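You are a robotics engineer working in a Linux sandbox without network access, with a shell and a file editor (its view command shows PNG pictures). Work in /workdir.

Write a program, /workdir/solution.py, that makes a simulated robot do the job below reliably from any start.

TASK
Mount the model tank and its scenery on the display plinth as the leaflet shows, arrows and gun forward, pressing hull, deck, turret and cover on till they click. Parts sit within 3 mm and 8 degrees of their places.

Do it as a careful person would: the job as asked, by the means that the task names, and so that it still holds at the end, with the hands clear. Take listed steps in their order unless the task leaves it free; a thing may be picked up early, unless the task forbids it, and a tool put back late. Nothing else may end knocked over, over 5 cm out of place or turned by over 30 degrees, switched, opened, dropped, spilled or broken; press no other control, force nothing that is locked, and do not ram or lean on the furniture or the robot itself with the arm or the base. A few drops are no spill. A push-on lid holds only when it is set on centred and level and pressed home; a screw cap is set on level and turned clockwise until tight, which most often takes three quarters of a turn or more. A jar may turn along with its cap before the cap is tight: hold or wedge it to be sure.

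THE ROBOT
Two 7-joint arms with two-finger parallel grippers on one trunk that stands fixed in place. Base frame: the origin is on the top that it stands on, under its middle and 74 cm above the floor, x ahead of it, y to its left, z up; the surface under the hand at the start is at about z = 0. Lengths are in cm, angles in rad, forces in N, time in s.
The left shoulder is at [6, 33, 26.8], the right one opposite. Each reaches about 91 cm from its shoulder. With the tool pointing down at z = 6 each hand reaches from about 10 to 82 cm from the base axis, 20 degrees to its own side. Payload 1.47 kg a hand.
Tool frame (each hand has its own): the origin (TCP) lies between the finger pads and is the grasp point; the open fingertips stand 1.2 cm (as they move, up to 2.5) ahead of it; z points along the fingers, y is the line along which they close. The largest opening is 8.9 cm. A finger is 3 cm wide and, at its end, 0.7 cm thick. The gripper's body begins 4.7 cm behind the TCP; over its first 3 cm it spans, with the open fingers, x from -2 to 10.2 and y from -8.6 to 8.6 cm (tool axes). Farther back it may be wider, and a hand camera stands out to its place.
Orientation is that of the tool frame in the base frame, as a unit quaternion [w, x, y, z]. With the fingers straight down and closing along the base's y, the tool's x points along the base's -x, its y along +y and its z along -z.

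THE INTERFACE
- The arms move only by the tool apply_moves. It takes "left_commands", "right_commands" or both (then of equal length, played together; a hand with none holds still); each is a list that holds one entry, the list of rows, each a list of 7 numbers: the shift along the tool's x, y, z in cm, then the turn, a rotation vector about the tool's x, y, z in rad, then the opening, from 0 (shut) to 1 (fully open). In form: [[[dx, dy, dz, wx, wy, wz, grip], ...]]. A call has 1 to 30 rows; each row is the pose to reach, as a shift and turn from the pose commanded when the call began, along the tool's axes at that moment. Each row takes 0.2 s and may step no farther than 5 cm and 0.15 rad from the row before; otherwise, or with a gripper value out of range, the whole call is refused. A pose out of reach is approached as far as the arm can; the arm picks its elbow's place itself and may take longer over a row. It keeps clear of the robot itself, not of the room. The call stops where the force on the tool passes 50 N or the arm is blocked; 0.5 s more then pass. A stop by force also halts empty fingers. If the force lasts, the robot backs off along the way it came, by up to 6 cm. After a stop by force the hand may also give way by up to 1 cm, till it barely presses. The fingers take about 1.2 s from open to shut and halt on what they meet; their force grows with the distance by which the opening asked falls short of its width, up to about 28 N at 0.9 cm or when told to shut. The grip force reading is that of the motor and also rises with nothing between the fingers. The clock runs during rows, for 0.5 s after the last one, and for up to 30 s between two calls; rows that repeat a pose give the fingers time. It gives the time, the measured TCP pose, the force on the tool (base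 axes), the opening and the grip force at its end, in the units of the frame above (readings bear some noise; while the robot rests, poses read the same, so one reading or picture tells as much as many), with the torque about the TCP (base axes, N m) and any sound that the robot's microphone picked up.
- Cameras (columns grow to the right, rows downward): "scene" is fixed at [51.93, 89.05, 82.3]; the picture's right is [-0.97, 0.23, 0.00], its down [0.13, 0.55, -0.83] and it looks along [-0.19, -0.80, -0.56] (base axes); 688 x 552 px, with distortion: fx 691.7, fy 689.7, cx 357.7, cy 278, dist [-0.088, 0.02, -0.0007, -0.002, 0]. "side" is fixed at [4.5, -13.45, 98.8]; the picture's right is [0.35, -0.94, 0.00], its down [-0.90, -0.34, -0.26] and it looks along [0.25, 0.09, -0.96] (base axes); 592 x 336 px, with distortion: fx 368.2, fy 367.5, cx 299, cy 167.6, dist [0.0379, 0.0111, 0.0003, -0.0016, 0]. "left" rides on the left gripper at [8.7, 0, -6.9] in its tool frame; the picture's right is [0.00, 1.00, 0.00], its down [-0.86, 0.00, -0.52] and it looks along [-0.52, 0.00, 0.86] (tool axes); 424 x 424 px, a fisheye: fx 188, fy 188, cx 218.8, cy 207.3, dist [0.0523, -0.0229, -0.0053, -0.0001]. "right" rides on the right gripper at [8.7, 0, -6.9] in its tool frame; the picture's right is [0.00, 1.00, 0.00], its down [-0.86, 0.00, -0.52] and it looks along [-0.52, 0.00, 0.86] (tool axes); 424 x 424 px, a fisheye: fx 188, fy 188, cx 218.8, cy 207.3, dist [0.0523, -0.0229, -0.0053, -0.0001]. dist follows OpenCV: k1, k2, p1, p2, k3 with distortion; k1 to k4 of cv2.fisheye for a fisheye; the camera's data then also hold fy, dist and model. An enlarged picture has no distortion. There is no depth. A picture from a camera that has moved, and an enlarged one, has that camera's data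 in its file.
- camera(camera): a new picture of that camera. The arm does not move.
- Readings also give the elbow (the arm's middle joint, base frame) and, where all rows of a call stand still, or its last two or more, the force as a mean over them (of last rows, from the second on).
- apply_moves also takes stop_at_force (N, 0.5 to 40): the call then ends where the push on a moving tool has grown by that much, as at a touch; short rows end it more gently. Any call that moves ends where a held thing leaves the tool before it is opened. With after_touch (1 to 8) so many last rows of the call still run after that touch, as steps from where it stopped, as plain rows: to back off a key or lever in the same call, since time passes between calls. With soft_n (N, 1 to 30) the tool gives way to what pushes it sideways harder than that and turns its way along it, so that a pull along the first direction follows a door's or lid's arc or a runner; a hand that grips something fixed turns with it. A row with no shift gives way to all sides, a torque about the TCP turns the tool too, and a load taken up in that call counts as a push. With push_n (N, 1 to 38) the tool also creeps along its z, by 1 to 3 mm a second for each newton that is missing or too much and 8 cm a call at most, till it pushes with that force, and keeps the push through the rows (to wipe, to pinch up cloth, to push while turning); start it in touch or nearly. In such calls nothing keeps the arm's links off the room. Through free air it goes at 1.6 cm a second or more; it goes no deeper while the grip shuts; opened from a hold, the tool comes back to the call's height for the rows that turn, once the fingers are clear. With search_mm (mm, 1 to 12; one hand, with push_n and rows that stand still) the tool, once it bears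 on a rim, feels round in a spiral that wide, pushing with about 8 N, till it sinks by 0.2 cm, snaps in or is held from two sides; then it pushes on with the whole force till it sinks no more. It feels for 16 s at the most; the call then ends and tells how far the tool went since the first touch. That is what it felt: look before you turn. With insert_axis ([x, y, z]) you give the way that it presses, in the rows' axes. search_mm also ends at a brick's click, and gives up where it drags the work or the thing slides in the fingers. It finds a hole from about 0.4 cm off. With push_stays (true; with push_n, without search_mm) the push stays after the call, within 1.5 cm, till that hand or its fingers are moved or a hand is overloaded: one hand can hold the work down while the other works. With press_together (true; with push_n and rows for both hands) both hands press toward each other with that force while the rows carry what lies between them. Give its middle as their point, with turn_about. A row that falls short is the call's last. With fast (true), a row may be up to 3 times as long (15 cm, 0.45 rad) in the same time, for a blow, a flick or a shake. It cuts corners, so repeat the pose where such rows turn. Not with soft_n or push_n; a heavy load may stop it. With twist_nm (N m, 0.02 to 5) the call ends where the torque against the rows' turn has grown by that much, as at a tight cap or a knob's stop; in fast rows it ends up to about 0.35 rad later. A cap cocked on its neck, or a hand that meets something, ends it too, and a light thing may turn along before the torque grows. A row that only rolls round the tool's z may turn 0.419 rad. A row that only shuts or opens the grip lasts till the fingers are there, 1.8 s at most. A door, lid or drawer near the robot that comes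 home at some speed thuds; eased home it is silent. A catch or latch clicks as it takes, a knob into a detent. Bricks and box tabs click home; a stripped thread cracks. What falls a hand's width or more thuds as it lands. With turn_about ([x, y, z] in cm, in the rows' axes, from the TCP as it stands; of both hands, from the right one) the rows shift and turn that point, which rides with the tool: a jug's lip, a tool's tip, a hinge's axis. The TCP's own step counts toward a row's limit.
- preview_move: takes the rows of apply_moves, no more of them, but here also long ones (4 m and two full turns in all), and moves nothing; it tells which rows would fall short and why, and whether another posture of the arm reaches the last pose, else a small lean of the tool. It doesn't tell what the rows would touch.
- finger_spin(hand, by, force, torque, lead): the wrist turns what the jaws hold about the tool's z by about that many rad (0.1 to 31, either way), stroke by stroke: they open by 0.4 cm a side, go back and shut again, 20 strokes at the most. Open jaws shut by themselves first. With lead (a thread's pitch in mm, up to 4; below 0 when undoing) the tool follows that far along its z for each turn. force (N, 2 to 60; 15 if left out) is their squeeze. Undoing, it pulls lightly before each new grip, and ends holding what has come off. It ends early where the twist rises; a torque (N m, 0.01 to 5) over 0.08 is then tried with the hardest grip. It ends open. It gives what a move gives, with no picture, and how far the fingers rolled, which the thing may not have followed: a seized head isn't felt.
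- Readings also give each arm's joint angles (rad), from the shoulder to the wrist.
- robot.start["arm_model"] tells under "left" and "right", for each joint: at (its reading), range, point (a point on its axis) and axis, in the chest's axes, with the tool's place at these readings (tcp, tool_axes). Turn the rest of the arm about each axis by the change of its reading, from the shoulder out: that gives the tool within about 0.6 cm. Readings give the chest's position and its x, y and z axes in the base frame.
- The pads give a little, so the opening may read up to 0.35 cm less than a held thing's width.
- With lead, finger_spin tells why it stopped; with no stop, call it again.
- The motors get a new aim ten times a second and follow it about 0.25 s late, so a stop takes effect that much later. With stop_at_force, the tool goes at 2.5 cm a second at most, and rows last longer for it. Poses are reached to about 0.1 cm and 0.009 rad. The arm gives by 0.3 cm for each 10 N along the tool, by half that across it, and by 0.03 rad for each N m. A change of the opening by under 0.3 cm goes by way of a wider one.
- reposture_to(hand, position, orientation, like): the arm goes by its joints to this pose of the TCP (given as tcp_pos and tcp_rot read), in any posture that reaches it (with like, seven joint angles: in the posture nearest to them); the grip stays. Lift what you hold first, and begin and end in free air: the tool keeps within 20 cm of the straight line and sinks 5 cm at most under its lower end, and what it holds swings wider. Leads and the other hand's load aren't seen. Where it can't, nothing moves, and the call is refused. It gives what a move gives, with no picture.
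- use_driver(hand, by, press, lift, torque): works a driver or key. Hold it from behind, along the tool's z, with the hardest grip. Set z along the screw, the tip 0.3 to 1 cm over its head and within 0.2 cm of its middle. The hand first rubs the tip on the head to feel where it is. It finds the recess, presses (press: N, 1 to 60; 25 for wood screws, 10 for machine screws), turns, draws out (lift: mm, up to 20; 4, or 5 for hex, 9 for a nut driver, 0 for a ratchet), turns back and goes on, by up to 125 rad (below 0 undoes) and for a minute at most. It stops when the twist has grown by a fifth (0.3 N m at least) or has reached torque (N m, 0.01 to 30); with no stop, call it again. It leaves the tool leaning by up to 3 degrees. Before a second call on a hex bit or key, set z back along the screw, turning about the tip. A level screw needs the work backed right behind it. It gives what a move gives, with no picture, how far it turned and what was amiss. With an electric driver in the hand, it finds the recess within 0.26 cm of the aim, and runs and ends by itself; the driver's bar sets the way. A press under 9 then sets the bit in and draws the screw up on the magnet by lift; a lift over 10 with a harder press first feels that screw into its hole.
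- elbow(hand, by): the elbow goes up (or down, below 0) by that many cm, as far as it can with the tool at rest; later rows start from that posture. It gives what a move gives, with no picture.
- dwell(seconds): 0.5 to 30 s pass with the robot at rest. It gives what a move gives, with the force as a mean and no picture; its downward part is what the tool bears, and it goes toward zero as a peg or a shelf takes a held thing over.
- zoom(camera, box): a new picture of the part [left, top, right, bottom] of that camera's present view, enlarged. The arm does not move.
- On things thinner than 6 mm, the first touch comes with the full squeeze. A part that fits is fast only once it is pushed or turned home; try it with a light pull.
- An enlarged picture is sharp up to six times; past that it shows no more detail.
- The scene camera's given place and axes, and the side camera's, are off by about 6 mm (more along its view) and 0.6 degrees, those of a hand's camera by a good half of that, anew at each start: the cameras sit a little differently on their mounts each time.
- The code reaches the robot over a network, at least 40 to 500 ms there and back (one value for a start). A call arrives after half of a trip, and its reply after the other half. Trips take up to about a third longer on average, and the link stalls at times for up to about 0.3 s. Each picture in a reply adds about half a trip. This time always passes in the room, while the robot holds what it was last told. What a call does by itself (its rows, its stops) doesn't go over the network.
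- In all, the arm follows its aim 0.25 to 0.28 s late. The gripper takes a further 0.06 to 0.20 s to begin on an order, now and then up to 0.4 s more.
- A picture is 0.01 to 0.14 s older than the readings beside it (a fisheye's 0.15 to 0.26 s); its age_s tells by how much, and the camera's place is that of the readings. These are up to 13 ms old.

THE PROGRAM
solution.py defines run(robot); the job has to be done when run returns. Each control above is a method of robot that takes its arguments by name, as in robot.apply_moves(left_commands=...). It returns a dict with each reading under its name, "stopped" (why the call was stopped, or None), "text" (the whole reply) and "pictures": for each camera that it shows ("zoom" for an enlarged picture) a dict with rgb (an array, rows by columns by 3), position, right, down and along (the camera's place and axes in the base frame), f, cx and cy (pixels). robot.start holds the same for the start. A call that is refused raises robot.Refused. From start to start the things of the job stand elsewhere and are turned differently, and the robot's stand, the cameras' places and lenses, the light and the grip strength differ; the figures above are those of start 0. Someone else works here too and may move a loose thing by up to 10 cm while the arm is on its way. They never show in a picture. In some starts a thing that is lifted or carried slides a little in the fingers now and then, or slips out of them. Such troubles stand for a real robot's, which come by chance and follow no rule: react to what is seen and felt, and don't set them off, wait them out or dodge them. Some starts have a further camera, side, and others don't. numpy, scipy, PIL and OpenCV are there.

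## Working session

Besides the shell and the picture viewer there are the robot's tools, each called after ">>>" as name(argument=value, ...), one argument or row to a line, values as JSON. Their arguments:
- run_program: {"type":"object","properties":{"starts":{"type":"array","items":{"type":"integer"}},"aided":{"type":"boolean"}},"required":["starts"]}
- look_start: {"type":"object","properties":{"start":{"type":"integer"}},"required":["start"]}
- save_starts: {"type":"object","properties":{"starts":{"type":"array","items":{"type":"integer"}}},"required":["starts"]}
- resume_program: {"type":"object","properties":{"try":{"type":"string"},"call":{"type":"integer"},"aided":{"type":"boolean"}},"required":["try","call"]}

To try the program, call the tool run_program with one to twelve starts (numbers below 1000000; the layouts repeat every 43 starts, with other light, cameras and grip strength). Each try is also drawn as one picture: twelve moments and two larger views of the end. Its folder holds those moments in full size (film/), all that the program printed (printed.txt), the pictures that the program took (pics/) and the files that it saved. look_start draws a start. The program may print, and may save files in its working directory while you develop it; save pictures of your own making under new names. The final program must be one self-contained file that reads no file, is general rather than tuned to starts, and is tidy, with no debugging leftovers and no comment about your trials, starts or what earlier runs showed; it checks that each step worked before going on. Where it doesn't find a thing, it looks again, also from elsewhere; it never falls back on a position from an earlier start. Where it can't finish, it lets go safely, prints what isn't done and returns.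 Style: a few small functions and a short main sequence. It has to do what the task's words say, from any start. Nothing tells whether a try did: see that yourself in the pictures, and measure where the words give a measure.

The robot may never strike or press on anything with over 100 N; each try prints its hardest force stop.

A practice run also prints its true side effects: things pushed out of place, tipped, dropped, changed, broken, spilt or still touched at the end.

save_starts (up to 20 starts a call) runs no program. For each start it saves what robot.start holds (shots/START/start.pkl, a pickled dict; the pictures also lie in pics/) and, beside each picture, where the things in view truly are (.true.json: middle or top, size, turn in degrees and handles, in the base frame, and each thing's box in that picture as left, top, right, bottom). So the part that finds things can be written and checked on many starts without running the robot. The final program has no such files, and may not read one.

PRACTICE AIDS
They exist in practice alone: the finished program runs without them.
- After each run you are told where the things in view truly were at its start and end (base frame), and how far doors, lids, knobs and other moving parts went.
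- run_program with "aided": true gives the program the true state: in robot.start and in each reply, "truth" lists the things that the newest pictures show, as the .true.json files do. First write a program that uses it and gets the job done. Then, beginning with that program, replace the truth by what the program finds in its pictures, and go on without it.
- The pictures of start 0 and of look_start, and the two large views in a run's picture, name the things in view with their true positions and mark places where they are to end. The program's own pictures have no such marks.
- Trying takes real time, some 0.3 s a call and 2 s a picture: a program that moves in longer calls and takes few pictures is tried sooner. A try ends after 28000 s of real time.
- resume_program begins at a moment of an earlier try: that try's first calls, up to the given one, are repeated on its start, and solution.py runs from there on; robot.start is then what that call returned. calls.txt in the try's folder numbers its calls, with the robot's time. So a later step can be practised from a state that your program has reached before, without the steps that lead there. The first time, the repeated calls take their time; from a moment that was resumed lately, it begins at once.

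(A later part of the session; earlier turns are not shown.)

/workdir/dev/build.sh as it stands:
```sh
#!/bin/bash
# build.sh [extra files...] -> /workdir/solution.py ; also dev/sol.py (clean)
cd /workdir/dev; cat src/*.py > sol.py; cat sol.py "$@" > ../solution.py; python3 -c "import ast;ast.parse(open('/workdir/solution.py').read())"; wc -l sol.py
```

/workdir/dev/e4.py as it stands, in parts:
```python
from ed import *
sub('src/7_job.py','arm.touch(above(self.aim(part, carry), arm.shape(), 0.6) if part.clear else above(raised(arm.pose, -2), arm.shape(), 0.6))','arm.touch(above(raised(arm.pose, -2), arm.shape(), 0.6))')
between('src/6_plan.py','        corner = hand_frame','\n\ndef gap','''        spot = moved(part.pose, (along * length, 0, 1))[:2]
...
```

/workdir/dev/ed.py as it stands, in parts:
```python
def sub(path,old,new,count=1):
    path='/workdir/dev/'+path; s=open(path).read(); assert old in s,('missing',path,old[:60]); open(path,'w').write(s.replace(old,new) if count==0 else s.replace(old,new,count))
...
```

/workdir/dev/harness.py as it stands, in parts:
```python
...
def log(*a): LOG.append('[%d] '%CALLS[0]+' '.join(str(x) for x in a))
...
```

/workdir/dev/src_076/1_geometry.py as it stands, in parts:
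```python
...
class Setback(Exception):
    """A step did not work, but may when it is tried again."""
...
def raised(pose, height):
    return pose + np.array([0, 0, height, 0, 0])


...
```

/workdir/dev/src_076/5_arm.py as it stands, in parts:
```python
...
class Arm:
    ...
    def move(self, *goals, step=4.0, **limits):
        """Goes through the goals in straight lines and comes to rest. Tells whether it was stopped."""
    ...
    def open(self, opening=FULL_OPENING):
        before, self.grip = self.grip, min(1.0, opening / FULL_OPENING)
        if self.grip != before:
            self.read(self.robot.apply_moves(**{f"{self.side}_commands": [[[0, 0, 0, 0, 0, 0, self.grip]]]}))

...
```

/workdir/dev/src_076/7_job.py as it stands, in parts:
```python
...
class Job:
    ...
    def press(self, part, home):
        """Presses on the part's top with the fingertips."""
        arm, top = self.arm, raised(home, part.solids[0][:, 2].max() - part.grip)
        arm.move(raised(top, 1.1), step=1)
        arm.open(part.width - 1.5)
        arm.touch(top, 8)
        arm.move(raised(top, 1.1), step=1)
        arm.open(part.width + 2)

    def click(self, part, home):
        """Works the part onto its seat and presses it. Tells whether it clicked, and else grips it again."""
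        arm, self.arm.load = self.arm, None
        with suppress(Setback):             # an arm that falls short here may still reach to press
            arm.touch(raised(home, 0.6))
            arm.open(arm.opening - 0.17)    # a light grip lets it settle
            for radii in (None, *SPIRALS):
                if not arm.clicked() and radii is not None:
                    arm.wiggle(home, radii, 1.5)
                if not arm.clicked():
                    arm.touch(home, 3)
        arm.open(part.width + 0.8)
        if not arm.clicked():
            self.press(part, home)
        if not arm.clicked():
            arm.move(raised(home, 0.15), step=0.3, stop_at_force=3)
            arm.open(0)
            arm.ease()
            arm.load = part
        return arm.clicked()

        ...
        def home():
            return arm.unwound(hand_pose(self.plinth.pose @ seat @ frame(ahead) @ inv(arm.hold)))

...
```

```bash
cd /workdir/dev; cat src/1_geometry.py src/2_kit.py; cat harness.py
```

```text
"""Mounts the model tank and its scenery on the display plinth.

Parts are found by colour and outline with the hand cameras, gripped across their sides and lowered
into their seats by touch. Lengths are in cm and angles in rad. A frame is a 4 x 4 matrix. A hand's
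pose is (x, y, z, yaw, tilt): yaw is the side on which its camera is, and tilt raises the camera.
"""
from contextlib import suppress
from dataclasses import dataclass
from itertools import combinations_with_replacement, islice, product
from math import atan2, cos, pi, sin, sqrt

import cv2
import numpy as np
from numpy.linalg import inv, norm
from scipy.ndimage import gaussian_filter1d, map_coordinates
from scipy.optimize import least_squares
from scipy.spatial.transform import Rotation


class Setback(Exception):
    """A step did not work, but may when it is tried again."""


# ---------------------------------------------------------------- geometry

def frame(x=0.0, y=0.0, z=0.0, yaw=0.0, pitch=0.0, roll=0.0):
    matrix = np.eye(4)
    matrix[:3, :3] = Rotation.from_euler("ZYX", [yaw, pitch, roll]).as_matrix()
    matrix[:3, 3] = x, y, z
    return matrix


def nudge(change):
    """The frame of a shift and a rotation vector."""
    matrix = np.eye(4)
    matrix[:3, :3] = cv2.Rodrigues(np.array(change[3:], float))[0]
    matrix[:3, 3] = change[:3]
    return matrix


def change_of(matrix):
    return np.r_[matrix[:3, 3], Rotation.from_matrix(matrix[:3, :3]).as_rotvec()]


def moved(matrix, points):
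    return np.asarray(points) @ matrix[:3, :3].T + matrix[:3, 3]


def hand_frame(pose):
    return frame(*pose[:4], -pose[4], pi)


def hand_pose(matrix):
    return np.r_[matrix[:3, 3], atan2(matrix[0, 1], -matrix[1, 1]), atan2(matrix[2, 0], -matrix[2, 2])]


def raised(pose, height):
    return pose + np.array([0, 0, height, 0, 0])


def wrap(angle):
    return (angle + pi) % (2 * pi) - pi


def difference(pose, other):
    return np.r_[pose[:3] - other[:3], wrap(pose[3:] - other[3:])]


def mirrored(*points):
    return np.r_[points, np.multiply(points, [1, -1, 1])].astype(float)


def box(length, width, low, high, x=0.0, y=0.0):
    return np.array(list(product((x - length / 2, x + length / 2), (y - width / 2, y + width / 2), (low, high))))


def lathe(*rings, x=0.0):
    """A round body, given by (radius, height) pairs."""
    return np.array([(x + r * cos(a), r * sin(a), z) for r, z in rings for a in np.arange(20) * pi / 10])


# ---------------------------------------------------------------- the kit

ONE_WAY = [(0, 0), (pi, pi)]
EITHER_WAY = list(product((0, pi), repeat=2))
ANY_WAY = list(product(np.arange(8) * pi / 4, (pi / 2, -pi / 2)))

# Colours are RGB as shares of the table's.
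TABLE, RIM, BLACK, SAND = (1, 1, 1), (0.55, 0.55, 0.55), (0.38, 0.37, 0.35), (0.92, 0.76, 0.51)
BRICK, MORTAR, BRASS, YELLOW = (0.59, 0.33, 0.26), (0.9, 0.71, 0.6), (0.86, 0.7, 0.34), (1.3, 1.07, 0.3)
BLUE, FIR, OLIVE, SOOT = (0.29, 0.43, 0.69), (0.21, 0.42, 0.21), (0.33, 0.35, 0.3), (0.25, 0.25, 0.25)
GREEN, GRILLE, LETTERING, GLASS = (0.45, 0.54, 0.39), (0.35, 0.4, 0.31), (0.6, 0.5, 0.28), (0.966, 1.035, 1)


@dataclass(eq=False)
class Part:
    """A part in its own frame: the origin is under its middle, and its front is toward -x."""
    name: str
    pieces: list                # convex point sets that make up its outline
    paints: list                # (point set, colour) pairs that draw it, in this order
    tint: tuple                 # RGB weights under which it is brighter than its surroundings
    seat: tuple = (0, 0, 0)     # its place in the plinth's frame
    depth: float = 0.0          # how far it sinks into its seat
    width: float = 0.0          # between the fingers
    grip: float = 0.0           # height of the fingertips over its foot
    ways: list = None           # the hand's yaw on the part and over the plinth
    clicks: bool = False
    clear: bool = False
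    falls: tuple = ()           # pitch and roll, in degrees, at which it can lie on its side
    solids: list = None         # the room that it takes up, where that is more than the pieces
    par: float = 0.87           # the likeness at which a find is sure
    pose: np.ndarray = None     # where it was last seen
    likeness: float = 0.0       # how well it matched there
    known: bool = False         # it has been found at some time
    lost: bool = True           # it has to be looked for
    tries: int = 0

    def __post_init__(self):
        self.solids = self.solids or self.pieces
        self.points = np.vstack(self.solids)
        self.spots = np.vstack([list(product(*map(np.linspace, s.min(0), s.max(0), (7, 3, 2)))) for s in self.solids])
        self.radius = norm(self.points[:, :2], axis=1).max()
        self.colour = self.paints[len(self.pieces) - 1][1]

    def was_near(self, pose):
        return self.known and norm(pose[:2, 3] - self.pose[:2, 3]) < 18

    def lying(self, pitch, roll):
        """Its frame when it lies on the table, turned by so many degrees."""
        turn = frame(0, 0, 0, 0, *np.radians([pitch, roll]))
        return frame(*-turn[:2, 2], -moved(turn, self.points)[:, 2].min()) @ turn

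    def rests(self):
        """The frames in which it may lie; at first it stands."""
        return [np.eye(4), *(self.lying(*fall) for fall in self.falls * self.known)]

    def on_table(self):
        rests = *self.rests(), *(self.lying(pitch, 0) for pitch in (90, 180, 270))
        return any(np.allclose(self.pose[2], rest[2]) for rest in rests)

    def top(self):
        return moved(self.pose, self.points)[:, 2].max()


def painted(colour, *pieces):
    return [(piece, colour) for piece in pieces]


def arrow(tip, z):
    return painted(YELLOW, mirrored((tip, 0, z), (tip + 1.38, 0.81, z)), box(1.7, 0.68, z, z, x=tip + 2.15))


def make_kit():
    """The plinth, and then the parts in the order of the leaflet."""
    base, ground = box(20.4, 6.4, 0, 1), box(19.31, 5.32, 1.1, 1.8)
    wall = [box(3.6, 1, 0, 0.4), *(box(3.47 - 0.475 * i, 0.69, 0.4, 1.555 + 0.239 * i) for i in range(4))]
    plate = [box(4.6, 0.8, 0, 0.4), box(4.6, 0.5, 0.4, 1.85)]
    drums = [box(2, 1.6, 0, 0.4), *(lathe((0.429, 0.4), (0.429, 1.72), x=x) for x in (-0.457, 0.457))]
    tree = [lathe((0.8, 0), (0.8, 0.4)), lathe((0.95, 0.7), (0.95, 1.4), (0.72, 2.4), (0.03, 4.2))]
    hull = [box(9.82, 4.1, 1.65, 1.8),
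            mirrored((-5, 2, 1.4), (4.85, 2, 1.4), (-5, 2, 0.85), (4.85, 2, 0.85), (-3.7, 2, 0), (3.5, 2, 0))]
    deck = [mirrored((-4.92, 2.03, 0.33), (4.92, 2.03, 0.33), (-3.35, 1.94, 1), (4.84, 1.94, 1)), box(8.7, 2.5, 0, 0.3)]
    octagon = [(-2.34, 0.69), (-1.33, 1.66), (1.12, 1.66), (2.34, 1.245)]
    turret = [mirrored(*[(x, y, z) for x, y in octagon for z in (0.35, 1.2)]), box(5.9, 0.22, 0.8, 1, x=-5.25)]
    sight, rim = box(0.25, 0.25, 1.5, 1.5, -1.15, 0.68), box(19.8, 5.8, 0, 0.15)
    case = box(19.8, 5.8, 0, 5.8)
    bars = [bar * (side, side, 1) for bar in (box(20, 0.4, 0, 0.3, y=2.8), box(0.4, 6, 0, 0.3, x=9.8)) for side in (1, -1)]
    return [
        Part("plinth", [ground], [(base, BLACK), (ground, SAND), *arrow(-1.61, 1.8)], (0.5, 0.5, -1),
             solids=[base, ground]),
        Part("wall", wall, [*painted(BRICK, *wall), (box(2.8, 0.6, 2.1, 2.1), MORTAR)], (1, -0.7, -0.7),
             (-7.2, 1.7, 1.3), 0.5, 0.71, 0.75, EITHER_WAY, falls=((0, 95),), par=0.82),
        Part("name plate", plate, [*painted(BRASS, *plate), (box(3.8, 0, 0.85, 1.4), LETTERING)], (0.5, 0.5, -1.2),
             (-6.9, -1.8, 1.3), 0.5, 0.53, 0.75, EITHER_WAY, falls=((0, 96),), par=0.82),
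        Part("drums", drums, painted(BLUE, *drums), (-1, -0.3, 1),
             (7.99, -1.33, 1.3), 0.5, 0.83, 0.75, EITHER_WAY, falls=((0, 106), (95, 0))),
        Part("tree", tree, list(zip(tree, (SAND, FIR))), (-0.4, 0.2, -0.6),
             (8.1, 1.3, 1.3), 0.5, 2.0, 0.7, ANY_WAY, falls=((0, 99),)),
        Part("hull", hull, painted(OLIVE, *hull) + arrow(-2.77, 0.63), (-0.4, 0, -0.4),
             (0.85, 0, 1.8), 0.25, 4.09, 0.6, ONE_WAY, clicks=True),
        Part("deck", deck, [*painted(GREEN, *deck), (box(2.4, 3, 1, 1, x=3.2), GRILLE)], (-0.5, 1, -0.8),
             (0.85, 0, 3.27), 0.3, 3.96, 0.48, ONE_WAY, clicks=True),
        Part("turret", turret, [*painted(GREEN, *turret), (sight, SOOT)], (-0.5, 1, -0.8),
             (0.63, 0, 3.9), 0.37, 3.43, 0.48, ONE_WAY, clicks=True,
             solids=[turret[0], box(5.9, 1.6, 0.35, 1.2, x=-5.25), box(2, 2, 0, 1.5)]),
        Part("cover", [rim], [(case, GLASS), *painted(RIM, *bars)], (-0.3, -0.3, -0.3),
             (0, 0, 1), 0.8, 5.82, 3.0, EITHER_WAY, clicks=True, clear=True,
             falls=((0, 90), (0, 180)), solids=[case], par=0.68),
    ]




# ================================================================ DEV HARNESS
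import pickle, time, traceback, builtins
TN={'plinth':'display plinth','wall':'miniature brick wall','name plate':'name plate','drums':'miniature oil drums','tree':'miniature fir tree','hull':'tracked lower hull','deck':'model deck','turret':'model turret','cover':'clear display cover'}
TRUTH={}; PICS=[]; LOG=[]; CALLS=[0]; JOB=[]; TAG=['']; AIDED=[0]
np.set_printoptions(precision=3,suppress=True,linewidth=200)
def log(*a): LOG.append('[%d] '%CALLS[0]+' '.join(str(x) for x in a))
def print(*a): log('PRINT',*a,'%.2f'%LAST[0][0] if 'no longer' in a[0] else ''); builtins.print(*a)
def true_pose(name):
    t=TRUTH.get(TN[name])
    if t is None: return None
    return frame(*t['centre'][:2],max(0,t['foot_top_z'][0]) if t['foot_top_z'][0]>.3 else 0,np.radians(t['yaw']))@frame({'hull':.08,'turret':2.9}.get(name,0))
def brief(T): return None if T is None else np.r_[T[:3,3],np.degrees(Rotation.from_matrix(T[:3,:3]).as_euler('ZYX'))].round(2)
def tr(name):
    t=TRUTH.get(TN[name]); return None if t is None else (t['centre'],t['yaw'],t['tilt'],t['foot_top_z'])
class Spy:
    def __init__(s,robot):
        s.last=dict(robot.start); s.robot=robot; s.start=robot.start; s.Refused=robot.Refused; s.note(robot.start)
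    def note(s,o):
        for t in o.get('truth') or []:
            old=TRUTH.get(t['name']); held=[TN[a.load.name] for j in JOB for a in j.arms if a.load]
            if old and t['name'] in TN.values() and t['name'] not in held and (norm(np.subtract(old['centre'],t['centre']))>.19): (t['name']==TN['plinth'] or not any(TN[p.name]==t['name'] for j in JOB for p in j.seats)) and log('MOVED',t['name'],old['centre'],old['yaw'],'->',t['centre'],t['yaw'],t['tilt'])
            TRUTH[t['name']]=t
    def __getattr__(s,name):
        def call(**kw):
            o=getattr(s.robot,name)(**kw)
            if name=='preview_move':
                if 'every row' not in o['text']: log('preview',list(kw)[0][:5],o['text'][28:110].replace('\n',' '))
                return o
            CALLS[0]+=1; s.note(o); s.last.update(o)
            for sd in ('left','right'):
                if sd+'_commands' in kw and o[sd+'_elbow'][2]<34: log('WARN elbow',sd,o[sd+'_elbow'],o[sd+'_tcp_pos'],o[sd+'_joint angles'])
            if 'leant' in o['text']: log('WARN',[l for l in o['text'].split('\n') if 'leant' in l])
            side=next((k.split('_')[0] for k in kw if k.endswith('_commands')),None)
            if side and (o['stopped'] and 'force on the tool changed' not in o['stopped'] or o.get('heard') and o['heard']!='snap' or any('out of reach' in k for k in o) or VERBOSE):
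                log('  ',side,np.array(o[side+'_tcp_pos']),'F',o[side+'_force'],'w',o[side+'_width'],str(o['stopped'])[:70],'HEARD '+str(o['heard']) if o.get('heard') else '',['SHORT' for k in o if 'out of reach' in k] or '')
            return o
        return call
VERBOSE=False
def wrap_method(cls,name,after=None,before=None):
    f=getattr(cls,name)
    def g(self,*a,**k):
        if before: before(self,*a,**k)
        r=f(self,*a,**k)
        if after: after(self,r,*a,**k)
        return r
    setattr(cls,name,g)
def keep(arm,view,*a,**k):
    p=dict(view.picture); p['rgb']=cv2.imencode('.png',p['rgb'])[1]
    st=[f.name for f in traceback.extract_stack() if f.name not in('g','keep','run','<module>')][-4:]
    PICS.append(dict(pic=p,side=arm.side,call=CALLS[0],opening=arm.opening,truth=dict(TRUTH),err=arm.mount_error,load=arm.load and arm.load.name,hold=arm.hold,stack=st,tag=TAG[0],poses={q.name:q.pose for q in JOB[0].kit}))
wrap_method(Arm,'look',keep)
wrap_method(Job,'__init__',lambda j,r,*a:JOB.append(j))
wrap_method(Job,'calibrate',lambda j,r:log('calibrated',j.arm.side,j.arm.mount_error,err(j.plinth)))
wrap_method(Job,'work_on',lambda j,r,p:p in j.seats and (AIDED[0] and j.arm.look(moved(j.others(None)[p],p.points)),log('DONE',p.name,rel(p))) or not r and log('GAVE UP',p.name,tr(p.name)),lambda j,p,*a:TAG[0]!=p.name and (TAG.__setitem__(0,p.name),log('=====',p.name,'t',getattr(j.right.robot,'last',{}).get('time_s') if CALLS[0] else 0)))
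wrap_method(Job,'drag',lambda j,r,p,c:log('DRAGGED',brief(c.goal)[:3],tr(p.name)))
wrap_method(Job,'in_seat',lambda j,r,p:(not r or LAST[0][0]<.6) and log('WARN in_seat',p.name,'%.2f'%LAST[0][0],rel(p)))
wrap_method(Arm,'untangle',lambda a,r:log('WARN untangled',a.side))
def err(p,pose=None):
    t=true_pose(p.name); pose=p.pose if pose is None else pose
    if t is None: return brief(pose).tolist()
    if tr(p.name)[2]>5 or not upright(pose): return brief(level_under(p,pose))[:4].tolist(),'up' if upright(pose) else 'lying',tr(p.name)
    return 'err',brief(inv(t)@pose)[:4].tolist()
wrap_method(Job,'inspect',lambda j,r,p,pl:log('inspect',p.name,pl.round(0),'%.2f'%r[0],'LOW' if r[0]<p.par else '',err(p,r[1])))
LAST=[0]
_matches=matches
def matches(*a):
    for x in _matches(*a): LAST[0]=x; yield x
wrap_method(Job,'measure',lambda j,r,p:log('measure',p.name,'%.2f'%LAST[0][0],'fit moved %.2f'%norm((p.pose-LAST[0][1])[:2,3]),err(p)))
wrap_method(Job,'choose',lambda j,r,p,c,l:log('choose',l,r and (j.arm.side,hand_pose(p.pose@r.grip).round(2).tolist(),hand_pose(r.goal@r.grip).round(2).tolist(),round(j.ranked(p,p.pose,[r])[0][0],1))))
wrap_method(Job,'pick',lambda j,r,p,c:log('picked w',j.arm.opening,j.arm.robot.last[j.arm.side+'_finger_force'],round(j.arm.grip*8.9,2)))
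wrap_method(Job,'put_down',lambda j,r,g:log('put_down',brief(g),tr(TAG[0])))
wrap_method(Arm,'touch',lambda a,r,g,f=0:log('   touch %.2f'%r,a.robot.last[a.side+'_force'],a.clicks,rel(next(p for p in JOB[0].kit if p.name==TAG[0]))))
wrap_method(Arm,'wiggle',lambda a,r,g,rr,f:log('   wiggle %d %.2f'%(len(rr),a.at[2,3]-g[2]),a.clicks))
wrap_method(Job,'press',lambda j,r,p,h:log('PRESSED',p.name,j.arm.clicks,rel(p)))
def rel(p):
    if true_pose('plinth') is None or true_pose(p.name) is None: return ''
    return 'off',(brief(inv(true_pose('plinth')@frame(*p.seat))@true_pose(p.name))[:4]).tolist(),'tilt',tr(p.name)[2]
HELD={}
def after_play(arm,r,poses,**k):
    if arm.load and TN[arm.load.name] in TRUTH:
        t=TRUTH[TN[arm.load.name]]; p=np.r_[moved(inv(arm.at),t['centre']),t['tilt']]
        old=HELD.get(id(arm.load))
        if old is None or old[1]!=GRASPS[0] or abs(p-old[0])[:3].max()>.17 or abs(p-old[0])[3]>1:
            if old is not None and old[1]==GRASPS[0]: log('SLID',arm.load.name,(p-old[0]).round(2),'hand tilt %.2f'%arm.pose[4],'z %.1f'%arm.pose[2],'tilt',t['tilt'])
            HELD[id(arm.load)]=(p,GRASPS[0])
    if r and 'stop_at_force' in k and 'touch' not in [f.name for f in traceback.extract_stack()]: log('WARN guard',(arm.at[:3,3]-poses[-1][:3]).round(2),k['stop_at_force'],'F',arm.robot.last[arm.side+'_force'])
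GRASPS=[0]
def after_open(arm,r,w=9):
    if 'click'==traceback.extract_stack()[-3].name and w<arm.opening-.05: log('light grip',arm.robot.last[arm.side+'_finger_force'])
    if w==0:
        GRASPS[0]+=1
        for q in JOB[0].kit:
            t=TRUTH.get(TN[q.name])
            if t: HELD[id(q)]=(np.r_[moved(inv(arm.at),t['centre']),t['tilt']],GRASPS[0])
wrap_method(Arm,'play',after_play); wrap_method(Arm,'open',after_open)
_run=run
def run(robot):
    t=time.time(); c=time.process_time(); AIDED[0]='truth' in robot.start
    try: _run(Spy(robot))
    except Exception: log('CRASH',traceback.format_exc()); builtins.print('CRASH')
    finally:
        log('END real %.0f cpu %.0f pics %d'%(time.time()-t,time.process_time()-c,len(PICS)))
        open('log.txt','w').write('\n'.join(LOG)+'\n'); pickle.dump(PICS,open('views.pkl','wb'))
```

```bash
cd /workdir/dev; cat > e1.py <<'E'
from ed import *
J='src/7_job.py'
sub(J,'''        arm.open(part.width - 1.5)
        arm.touch(top, 8)
''','''        arm.open(part.width - 1.5)
        with suppress(Setback):
            arm.touch(top, 8)
''')
sub(J,'''        """Works the part onto its seat and presses it. Tells whether it clicked, and else grips it again."""
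        arm, self.arm.load = self.arm, None
        with suppress(Setback):             # an arm that falls short here may still reach to press
''','''        """Works the part onto its seat and presses it. Tells whether it clicked, and else grips it again.

        It goes on where the arm falls short, since a part left loose on its seat is hard to see.
        """
        arm, self.arm.load = self.arm, None
        with suppress(Setback):
''')
sub(J,'''            arm.move(raised(home, 0.15), step=0.3, stop_at_force=3)
            arm.open(0)
''','''            with suppress(Setback):
                arm.move(raised(home, 0.15), step=0.3, stop_at_force=3)
            arm.open(0)
''')
E
python3 e1.py
cat > rest.py <<'E'


# ---- stress: in the first N clicks of each part the arm "cannot get lower" than 0.33 over the seat, and the press falls short
import os
LEFT = {}; FLOOR = [None]
_click, _play, _touch = Job.click, Arm.play, Arm.touch
def click(self, part, home):
    LEFT.setdefault(part.name, [1, 1, 3][int.from_bytes(os.urandom(4), 'big') % 3])
    if LEFT[part.name] > 0:
        LEFT[part.name] -= 1
        FLOOR[0] = home[2] + 0.36
        log('WARN forced short', part.name, LEFT[part.name])
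    try: return _click(self, part, home)
    finally: FLOOR[0] = None
def play(self, poses, **k):
    if FLOOR[0] is not None and min(p[2] for p in poses) < FLOOR[0]:
        poses = [np.r_[p[:2], max(p[2], FLOOR[0]), p[3:]] for p in poses]
        if not _play(self, poses, **k):
            self.stalls, self.tangled = self.stalls + 1, True
            raise Setback("forced")
        return True
    return _play(self, poses, **k)
def touch(self, goal, force=1.5):
    if force == 8 and FLOOR[0] is not None:
        self.move(raised(goal, 0.7), step=0.05, stop_at_force=1.5)
        raise Setback("forced")
    return _touch(self, goal, force)
Job.click, Arm.play, Arm.touch = click, play, touch
E
./build.sh harness.py rest.py
```

```text
1311 sol.py
```

>>> run_program(
  starts=[35,21,29,4],
  aided=true,
)

```text
start 35: the program ran to its end; ended at 767 s after 348 calls; force stops 0; side effects: none; picture: runs/077_start35/film.png
truly, at the start (base frame, cm): display plinth middle [20.7, -25.8, 1.2], turned -63.0 degrees; miniature brick wall middle [41.8, -28.7, 1.2], turned -161.0 degrees; name plate middle [46.1, -48.1, 1.0], turned 100.0 degrees; miniature fir tree middle [49.2, -17.8, 2.1], turned -51.0 degrees; miniature oil drums middle [33.3, -30.2, 0.9], turned -153.0 degrees; tracked lower hull middle [17.3, -45.8, 0.9], turned 108.0 degrees; model deck middle [31.2, -49.9, 0.5], turned 77.0 degrees; model turret middle [13.5, -55.3, 0.7], turned 2.0 degrees; clear display cover middle [33.6, -6.9, 2.9], turned -92.0 degrees; toy tank carton middle [67.0, 9.1, 15.0], turned -92.0 degrees; toy tank carton middle [67.0, 9.5, 5.0], turned -89.0 degrees; display case leaflet middle [63.9, -27.5, 13.3], turned -90.0 degrees; commander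 figure middle [45.0, 26.0, 1.7], turned -90.0 degrees; turret roof middle [36.5, 25.1, 0.8], turned -84.0 degrees; toy turret middle [27.0, 25.1, 1.0], turned -95.0 degrees
truly, at the end (base frame, cm): display plinth middle [21.3, -26.9, 1.2], turned -64.0 degrees; miniature brick wall middle [19.6, -19.7, 2.5], turned 116.0 degrees; name plate middle [16.7, -21.5, 2.3], turned 116.0 degrees; miniature fir tree middle [26.0, -33.7, 3.4], turned -108.0 degrees; miniature oil drums middle [23.6, -34.7, 2.2], turned 116.0 degrees; tracked lower hull middle [21.6, -27.7, 2.7], turned -64.0 degrees; model deck middle [21.6, -27.6, 3.8], turned -63.0 degrees; model turret middle [20.3, -24.9, 4.6], turned -64.0 degrees; clear display cover middle [21.3, -26.9, 3.9], turned 116.0 degrees; toy tank leaflet middle [63.9, 45.5, 13.3], turned -90.0 degrees
All parts are mounted.

start 21: the program ran to its end; ended at 1575 s after 651 calls; force stops 0; side effects: none; picture: runs/077_start21/film.png
truly, at the start (base frame, cm): display plinth middle [21.9, -31.7, 1.2], turned 79.0 degrees; miniature brick wall middle [43.1, -44.9, 1.2], turned -57.0 degrees; name plate middle [24.3, -52.6, 1.0], turned -169.0 degrees; miniature fir tree middle [42.7, -13.2, 2.1], turned 115.0 degrees; miniature oil drums middle [49.2, -47.8, 0.9], turned -155.0 degrees; tracked lower hull middle [12.9, -50.8, 0.9], turned 57.0 degrees; model deck middle [36.4, -33.1, 0.5], turned 79.0 degrees; model turret middle [32.4, -48.3, 0.7], turned -85.0 degrees; clear display cover middle [33.4, -9.0, 2.9], turned -89.0 degrees; toy tank carton middle [67.0, 9.1, 15.0], turned -92.0 degrees; toy tank carton middle [67.0, 9.5, 5.0], turned -89.0 degrees; display case leaflet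 middle [63.6, -26.8, 13.3], turned -89.0 degrees; commander figure middle [45.0, 26.0, 1.7], turned -90.0 degrees; turret roof middle [36.5, 25.1, 0.8], turned -84.0 degrees
truly, at the end (base frame, cm): display plinth middle [22.4, -31.6, 1.2], turned 78.0 degrees; miniature brick wall middle [19.2, -38.3, 2.5], turned 78.0 degrees; name plate middle [22.7, -38.7, 2.3], turned -101.0 degrees; miniature fir tree middle [22.7, -23.3, 3.4], turned -147.0 degrees; miniature oil drums middle [25.3, -24.0, 2.2], turned -102.0 degrees; tracked lower hull middle [22.5, -30.8, 2.7], turned 78.0 degrees; model deck middle [22.5, -30.8, 3.8], turned 78.0 degrees; model turret middle [21.9, -33.8, 4.6], turned 79.0 degrees; clear display cover middle [22.4, -31.6, 3.9], turned -102.0 degrees; toy tank leaflet middle [63.9, 45.5, 13.3], turned -90.0 degrees
Setback: the name plate slipped out of the fingers.
Setback: the drums slipped out of the fingers.
Setback: the drums did not show at the expected place.
Setback: the turret slipped out of the fingers.
Setback: the turret did not go into its seat.
All parts are mounted.

start 29: the program ran to its end; ended at 1185 s after 497 calls; force stops 0; side effects: none; picture: runs/077_start29/film.png
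truly, at the start (base frame, cm): display plinth middle [30.6, -10.9, 1.2], turned -90.0 degrees; miniature brick wall middle [22.5, -1.7, 1.2], turned 95.0 degrees; name plate middle [46.1, 11.1, 1.0], turned 117.0 degrees; miniature fir tree middle [17.2, -22.2, 2.1], turned -71.0 degrees; miniature oil drums middle [46.5, -22.1, 0.9], turned -34.0 degrees; tracked lower hull middle [25.4, -30.7, 0.9], turned 130.0 degrees; model deck middle [35.2, -32.9, 0.5], turned -107.0 degrees; model turret middle [41.2, -17.3, 0.7], turned 86.0 degrees; clear display cover middle [27.3, 12.6, 2.9], turned 169.0 degrees; toy tank carton middle [67.0, 29.1, 15.0], turned -92.0 degrees; display case leaflet middle [64.5, -16.9, 13.3], turned -91.0 degrees; toy tank carton middle [67.0, 29.5, 5.0], turned -89.0 degrees; commander figure middle [45.0, 46.0, 1.7], turned -90.0 degrees; turret roof middle [36.6, 45.1, 0.8], turned -84.0 degrees
truly, at the end (base frame, cm): display plinth middle [30.8, -10.5, 1.2], turned -89.0 degrees; miniature brick wall middle [32.4, -3.3, 2.5], turned 91.0 degrees; name plate middle [28.9, -3.7, 2.3], turned 91.0 degrees; miniature fir tree middle [32.3, -18.6, 3.4], turned -104.0 degrees; miniature oil drums middle [29.7, -18.5, 2.2], turned -89.0 degrees; tracked lower hull middle [30.8, -11.3, 2.7], turned -89.0 degrees; model deck middle [30.8, -11.3, 3.8], turned -89.0 degrees; model turret middle [30.8, -8.3, 4.6], turned -89.0 degrees; clear display cover middle [30.8, -10.5, 3.9], turned 91.0 degrees; toy tank carton middle [67.0, 29.1, 15.0], turned -92.0 degrees; commander figure middle [45.0, 46.0, 1.7], turned -90.0 degrees
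Setback: the cover did not go into its seat.
All parts are mounted.

start 4: the program ran to its end; ended at 1163 s after 569 calls; force stops 0; side effects: none; picture: runs/077_start4/film.png
truly, at the start (base frame, cm): display plinth middle [28.6, -8.7, 1.2], turned -86.0 degrees; miniature brick wall middle [25.2, 6.1, 1.2], turned -27.0 degrees; name plate middle [38.8, -9.0, 1.0], turned -17.0 degrees; miniature fir tree middle [20.9, -13.0, 2.1], turned 27.0 degrees; miniature oil drums middle [37.9, 1.6, 0.9], turned 146.0 degrees; tracked lower hull middle [19.3, -23.6, 0.9], turned 176.0 degrees; model deck middle [32.6, -26.7, 0.5], turned 171.0 degrees; model turret middle [46.2, -12.5, 0.7], turned 91.0 degrees; clear display cover middle [43.1, 19.9, 2.9], turned 5.0 degrees; toy tank carton middle [67.0, 29.1, 15.0], turned -92.0 degrees; display case leaflet middle [64.4, -6.5, 13.3], turned -90.0 degrees; toy tank carton middle [67.0, 29.5, 5.0], turned -89.0 degrees; commander figure middle [45.0, 46.0, 1.7], turned -90.0 degrees; turret roof middle [36.6, 45.1, 0.8], turned -84.0 degrees; toy turret middle [27.0, 45.1, 1.0], turned -95.0 degrees
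truly, at the end (base frame, cm): display plinth middle [28.5, -7.8, 1.2], turned -85.0 degrees; miniature brick wall middle [29.6, -0.5, 2.5], turned 95.0 degrees; name plate middle [26.2, -1.1, 2.3], turned 95.0 degrees; miniature fir tree middle [30.5, -15.7, 3.4], turned -24.0 degrees; miniature oil drums middle [28.0, -15.9, 2.2], turned -85.0 degrees; tracked lower hull middle [28.6, -8.6, 2.7], turned -85.0 degrees; model deck middle [28.6, -8.6, 3.8], turned -85.0 degrees; model turret middle [28.3, -5.6, 4.6], turned -85.0 degrees; clear display cover middle [28.5, -7.8, 3.9], turned -85.0 degrees; toy tank carton middle [67.0, 29.1, 15.0], turned -92.0 degrees; commander figure middle [45.0, 46.0, 1.7], turned -90.0 degrees
Setback: the drums slipped out of the fingers.
Setback: the fingers met something on their way down to the hull.
All parts are mounted.
```

```bash
cd /workdir/dev; for s in 35 21 29 4; do echo "== $s"; grep -E "forced|DONE|PRINT|PRESSED|MOVED display" ../runs/077_start$s/log.txt | cut -c1-200; done; cat endchk.py; ./build.sh; cp -r src src_078; md5sum ../solution.py
```

```text
== 35
[87] DONE wall ('off', [-0.02, -0.07, 0.0, 180.0], 'tilt', 0)
[109] DONE name plate ('off', [0.03, 0.03, 0.0, -179.0], 'tilt', 0)
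[133] DONE drums ('off', [0.03, -0.02, 0.0, 180.0], 'tilt', 0)
[153] MOVED display plinth [20.8, -25.9, 1.2] -64.0 -> [20.9, -26.1, 1.2] -64.0 0
[157] DONE tree ('off', [-0.02, -0.01, 0.0, -44.0], 'tilt', 0)
[182] WARN forced short hull 0
[189] PRESSED hull 0 ('off', [0.08, -0.08, 0.1, 1.0], 'tilt', 0)
[204] MOVED display plinth [20.9, -26.0, 1.2] -64.0 -> [21.1, -26.5, 1.2] -64.0 0
[210] DONE hull ('off', [0.08, -0.08, 0.0, 1.0], 'tilt', 0)
[225] WARN forced short deck 0
[232] PRESSED deck 0 ('off', [-0.05, 0.05, 0.13, 1.0], 'tilt', 0)
[244] MOVED display plinth [21.0, -26.2, 1.2] -64.0 -> [21.1, -26.4, 1.2] -64.0 0
[250] DONE deck ('off', [-0.05, 0.05, 0.03, 1.0], 'tilt', 0)
[265] WARN forced short turret 0
[272] PRESSED turret 0 ('off', [-0.06, 0.02, 0.1, 0.0], 'tilt', 0)
[287] MOVED display plinth [21.1, -26.5, 1.2] -64.0 -> [21.2, -26.7, 1.2] -64.0 0
[292] DONE turret ('off', [0.03, -0.02, 0.0, 0.0], 'tilt', 0)
[307] WARN forced short cover 2
[314] PRESSED cover 0 ('off', [0.0, 0.0, 0.1, 180.0], 'tilt', 0)
[325] WARN forced short cover 1
[329] MOVED display plinth [21.2, -26.7, 1.2] -64.0 -> [21.3, -26.9, 1.2] -64.0 0
[333] DONE cover ('off', [0.0, -0.0, 0.0, 180.0], 'tilt', 0)
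[334] PRINT All parts are mounted. 
== 21
[87] DONE wall ('off', [0.03, 0.06, 0.0, 0.0], 'tilt', 0)
[98] PRINT Setback: the name plate slipped out of the fingers. 
[136] DONE name plate ('off', [-0.01, 0.15, 0.0, 180.0], 'tilt', 0)
[152] PRINT Setback: the drums slipped out of the fingers. 
[200] PRINT Setback: the drums did not show at the expected place. 
[239] DONE drums ('off', [0.03, 0.17, 0.0, -180.0], 'tilt', 0)
[263] DONE tree ('off', [0.0, 0.01, 0.0, 134.0], 'tilt', 0)
[313] WARN forced short hull 0
[322] PRESSED hull 0 ('off', [0.05, -0.03, 0.1, 0.0], 'tilt', 0)
[341] DONE hull ('off', [0.03, 0.07, 0.0, 0.0], 'tilt', 0)
[357] WARN forced short deck 0
[364] PRESSED deck 0 ('off', [-0.12, -0.05, 0.13, -1.0], 'tilt', 0)
[384] DONE deck ('off', [-0.03, -0.01, 0.03, -0.0], 'tilt', 0)
[399] WARN forced short turret 2
[408] PRESSED turret 0 ('off', [0.01, 0.04, 0.1, 1.0], 'tilt', 0)
[415] PRINT Setback: the turret slipped out of the fingers. 
[446] WARN forced short turret 1
[455] PRESSED turret 0 ('off', [0.01, 0.04, 0.1, 1.0], 'tilt', 0)
[466] WARN forced short turret 0
[472] MOVED display plinth [22.2, -31.7, 1.2] 77.0 -> [22.4, -31.5, 1.2] 77.0 0
[479] PRESSED turret 0 ('off', [0.01, 0.04, 0.1, 1.0], 'tilt', 0)
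[496] MOVED display plinth [22.2, -31.6, 1.2] 77.0 -> [22.3, -31.8, 1.2] 78.0 0
[503] PRESSED turret 0 ('off', [-0.18, -0.01, 0.0, 0.0], 'tilt', 7)
[507] PRINT Setback: the turret did not go into its seat. 
[564] DONE turret ('off', [0.01, 0.03, 0.0, 0.0], 'tilt', 0)
[582] WARN forced short cover 2
[591] PRESSED cover 0 ('off', [0.0, 0.0, 0.1, -180.0], 'tilt', 0)
[602] WARN forced short cover 1
[606] MOVED display plinth [22.3, -31.8, 1.2] 78.0 -> [22.4, -31.6, 1.2] 78.0 0
[610] DONE cover ('off', [0.0, 0.0, 0.0, -180.0], 'tilt', 0)
[612] PRINT All parts are mounted. 
== 29
[86] DONE wall ('off', [-0.0, 0.1, 0.0, 180.0], 'tilt', 0)
[110] DONE name plate ('off', [0.0, -0.1, 0.0, 180.0], 'tilt', 0)
[134] DONE drums ('off', [0.01, 0.03, 0.0, 0.0], 'tilt', 0)
[154] MOVED display plinth [30.6, -10.6, 1.2] -90.0 -> [30.7, -10.8, 1.2] -89.0 0
[155] MOVED display plinth [30.7, -10.8, 1.2] -89.0 -> [30.7, -10.6, 1.2] -89.0 0
[158] DONE tree ('off', [0.02, -0.04, 0.0, -17.0], 'tilt', 0)
[182] WARN forced short hull 0
[189] PRESSED hull 0 ('off', [0.03, -0.01, 0.1, 0.0], 'tilt', 0)
[206] MOVED display plinth [30.7, -10.6, 1.2] -89.0 -> [30.6, -10.3, 1.2] -89.0 0
[213] PRESSED hull 0 ('off', [1.03, -0.03, -0.1, 0.0], 'tilt', 2)
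[228] DONE hull ('off', [0.13, -0.02, 0.0, 0.0], 'tilt', 0)
[243] WARN forced short deck 0
[250] PRESSED deck 0 ('off', [-0.05, -0.01, 0.13, 0.0], 'tilt', 0)
[267] MOVED display plinth [30.5, -10.3, 1.2] -89.0 -> [30.8, -10.9, 1.2] -89.0 0
[271] DONE deck ('off', [-0.05, -0.01, 0.03, 0.0], 'tilt', 0)
[288] WARN forced short turret 0
[295] PRESSED turret 0 ('off', [-0.03, 0.09, 0.1, 1.0], 'tilt', 0)
[319] PRESSED turret 0 ('off', [0.47, 0.13, 0.4, 0.0], 'tilt', 0)
[340] PRESSED turret 1 ('off', [-0.03, 0.04, 0.0, 0.0], 'tilt', 0)
[343] DONE turret ('off', [-0.03, 0.04, 0.0, 0.0], 'tilt', 0)
[358] WARN forced short cover 2
[362] MOVED display plinth [30.8, -10.8, 1.2] -89.0 -> [31.0, -10.7, 1.2] -89.0 0
[369] PRESSED cover 0 ('off', [0.0, 0.0, 0.1, 0.0], 'tilt', 0)
[380] WARN forced short cover 1
[389] PRESSED cover 0 ('off', [-0.0, 0.0, 0.1, 0.0], 'tilt', 0)
[400] WARN forced short cover 0
[404] MOVED display plinth [30.9, -10.8, 1.2] -89.0 -> [30.9, -10.6, 1.2] -89.0 0
[405] MOVED display plinth [30.9, -10.6, 1.2] -89.0 -> [30.8, -10.4, 1.2] -89.0 0
[411] PRESSED cover 0 ('off', [0.0, 0.0, 0.1, 0.0], 'tilt', 0)
[415] PRINT Setback: the cover did not go into its seat. 
[475] DONE cover ('off', [0.0, 0.0, 0.0, 180.0], 'tilt', 0)
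[476] PRINT All parts are mounted. 
== 4
[81] MOVED display plinth [28.6, -8.7, 1.2] -86.0 -> [28.6, -8.5, 1.2] -86.0 0
[87] DONE wall ('off', [-0.01, -0.09, 0.0, 180.0], 'tilt', 0)
[111] DONE name plate ('off', [-0.07, 0.1, 0.0, -180.0], 'tilt', 0)
[123] PRINT Setback: the drums slipped out of the fingers. 
[164] DONE drums ('off', [0.04, 0.07, 0.0, 1.0], 'tilt', 0)
[188] DONE tree ('off', [-0.06, 0.0, 0.0, 61.0], 'tilt', 0)
[204] PRINT Setback: the fingers met something on their way down to the hull. 
[285] WARN forced short hull 0
[292] PRESSED hull 0 ('off', [0.03, -0.07, 0.1, 0.0], 'tilt', 0)
[307] MOVED display plinth [28.8, -8.3, 1.2] -85.0 -> [28.8, -8.1, 1.2] -85.0 0
[316] PRESSED hull 0 ('off', [0.75, 0.17, -0.1, 0.0], 'tilt', 2)
[334] DONE hull ('off', [0.04, 0.03, 0.0, 0.0], 'tilt', 0)
[349] WARN forced short deck 0
[356] PRESSED deck 0 ('off', [0.05, -0.09, 0.13, 0.0], 'tilt', 0)
[371] MOVED display plinth [28.6, -7.9, 1.2] -84.0 -> [28.6, -8.3, 1.2] -84.0 0
[375] DONE deck ('off', [-0.05, -0.08, 0.03, 0.0], 'tilt', 0)
[392] WARN forced short turret 0
[399] PRESSED turret 0 ('off', [-0.04, 0.04, 0.1, 0.0], 'tilt', 0)
[423] PRESSED turret 0 ('off', [0.26, 0.03, -0.9, 1.0], 'tilt', 9)
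[437] MOVED display plinth [28.5, -8.3, 1.2] -85.0 -> [28.7, -8.0, 1.2] -85.0 0
[444] PRESSED turret 1 ('off', [0.06, 0.04, 0.0, 1.0], 'tilt', 0)
[447] DONE turret ('off', [0.06, 0.04, 0.0, 1.0], 'tilt', 0)
[462] WARN forced short cover 0
[471] PRESSED cover 0 ('off', [-0.0, 0.0, 0.1, 0.0], 'tilt', 0)
[495] PRESSED cover 0 ('off', [0.31, 0.07, 0.0, 0.0], 'tilt', 2)
[507] MOVED display plinth [28.7, -8.1, 1.2] -85.0 -> [28.7, -7.9, 1.2] -85.0 0
[508] MOVED display plinth [28.7, -7.9, 1.2] -85.0 -> [28.5, -7.8, 1.2] -85.0 0
[512] DONE cover ('off', [0.0, 0.0, 0.0, 0.0], 'tilt', 0)
[514] PRINT All parts are mounted. 
from off import *
import sys
# rows: start, then x y yaw of plinth wall plate tree drums hull deck turret cover
names=['wall','name plate','tree','drums','hull','deck','turret','cover']; worst=np.zeros((8,2))
for line in sys.stdin:
    a=np.array(line.split(),float); P=a[1:].reshape(9,3); T=frame(*P[0,:2],0,np.radians(P[0,2])); out=[]
    for i,(n,p) in enumerate(zip(names,P[1:])):
        q=frame(*p[:2],0,np.radians(p[2]))@frame({'hull':.08,'turret':2.9}.get(n,0))
        d=norm((inv(T)@q)[:2,3]-KIT[n].seat[:2])*10; per=360 if n in('hull','deck','turret') else 180
        ang=0 if n=='tree' else abs((p[2]-P[0,2]+per/2)%per-per/2); worst[i]=np.maximum(worst[i],(d,ang)); out.append((d,ang))
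    print(int(a[0]),'worst mm %.1f deg %.0f'%tuple(np.max(out,axis=0)))
print(dict(zip(names,worst.round(1).tolist())))
1311 sol.py
f3e462b50a0b4870ecf94f9cffd5ff1e  ../solution.py
```

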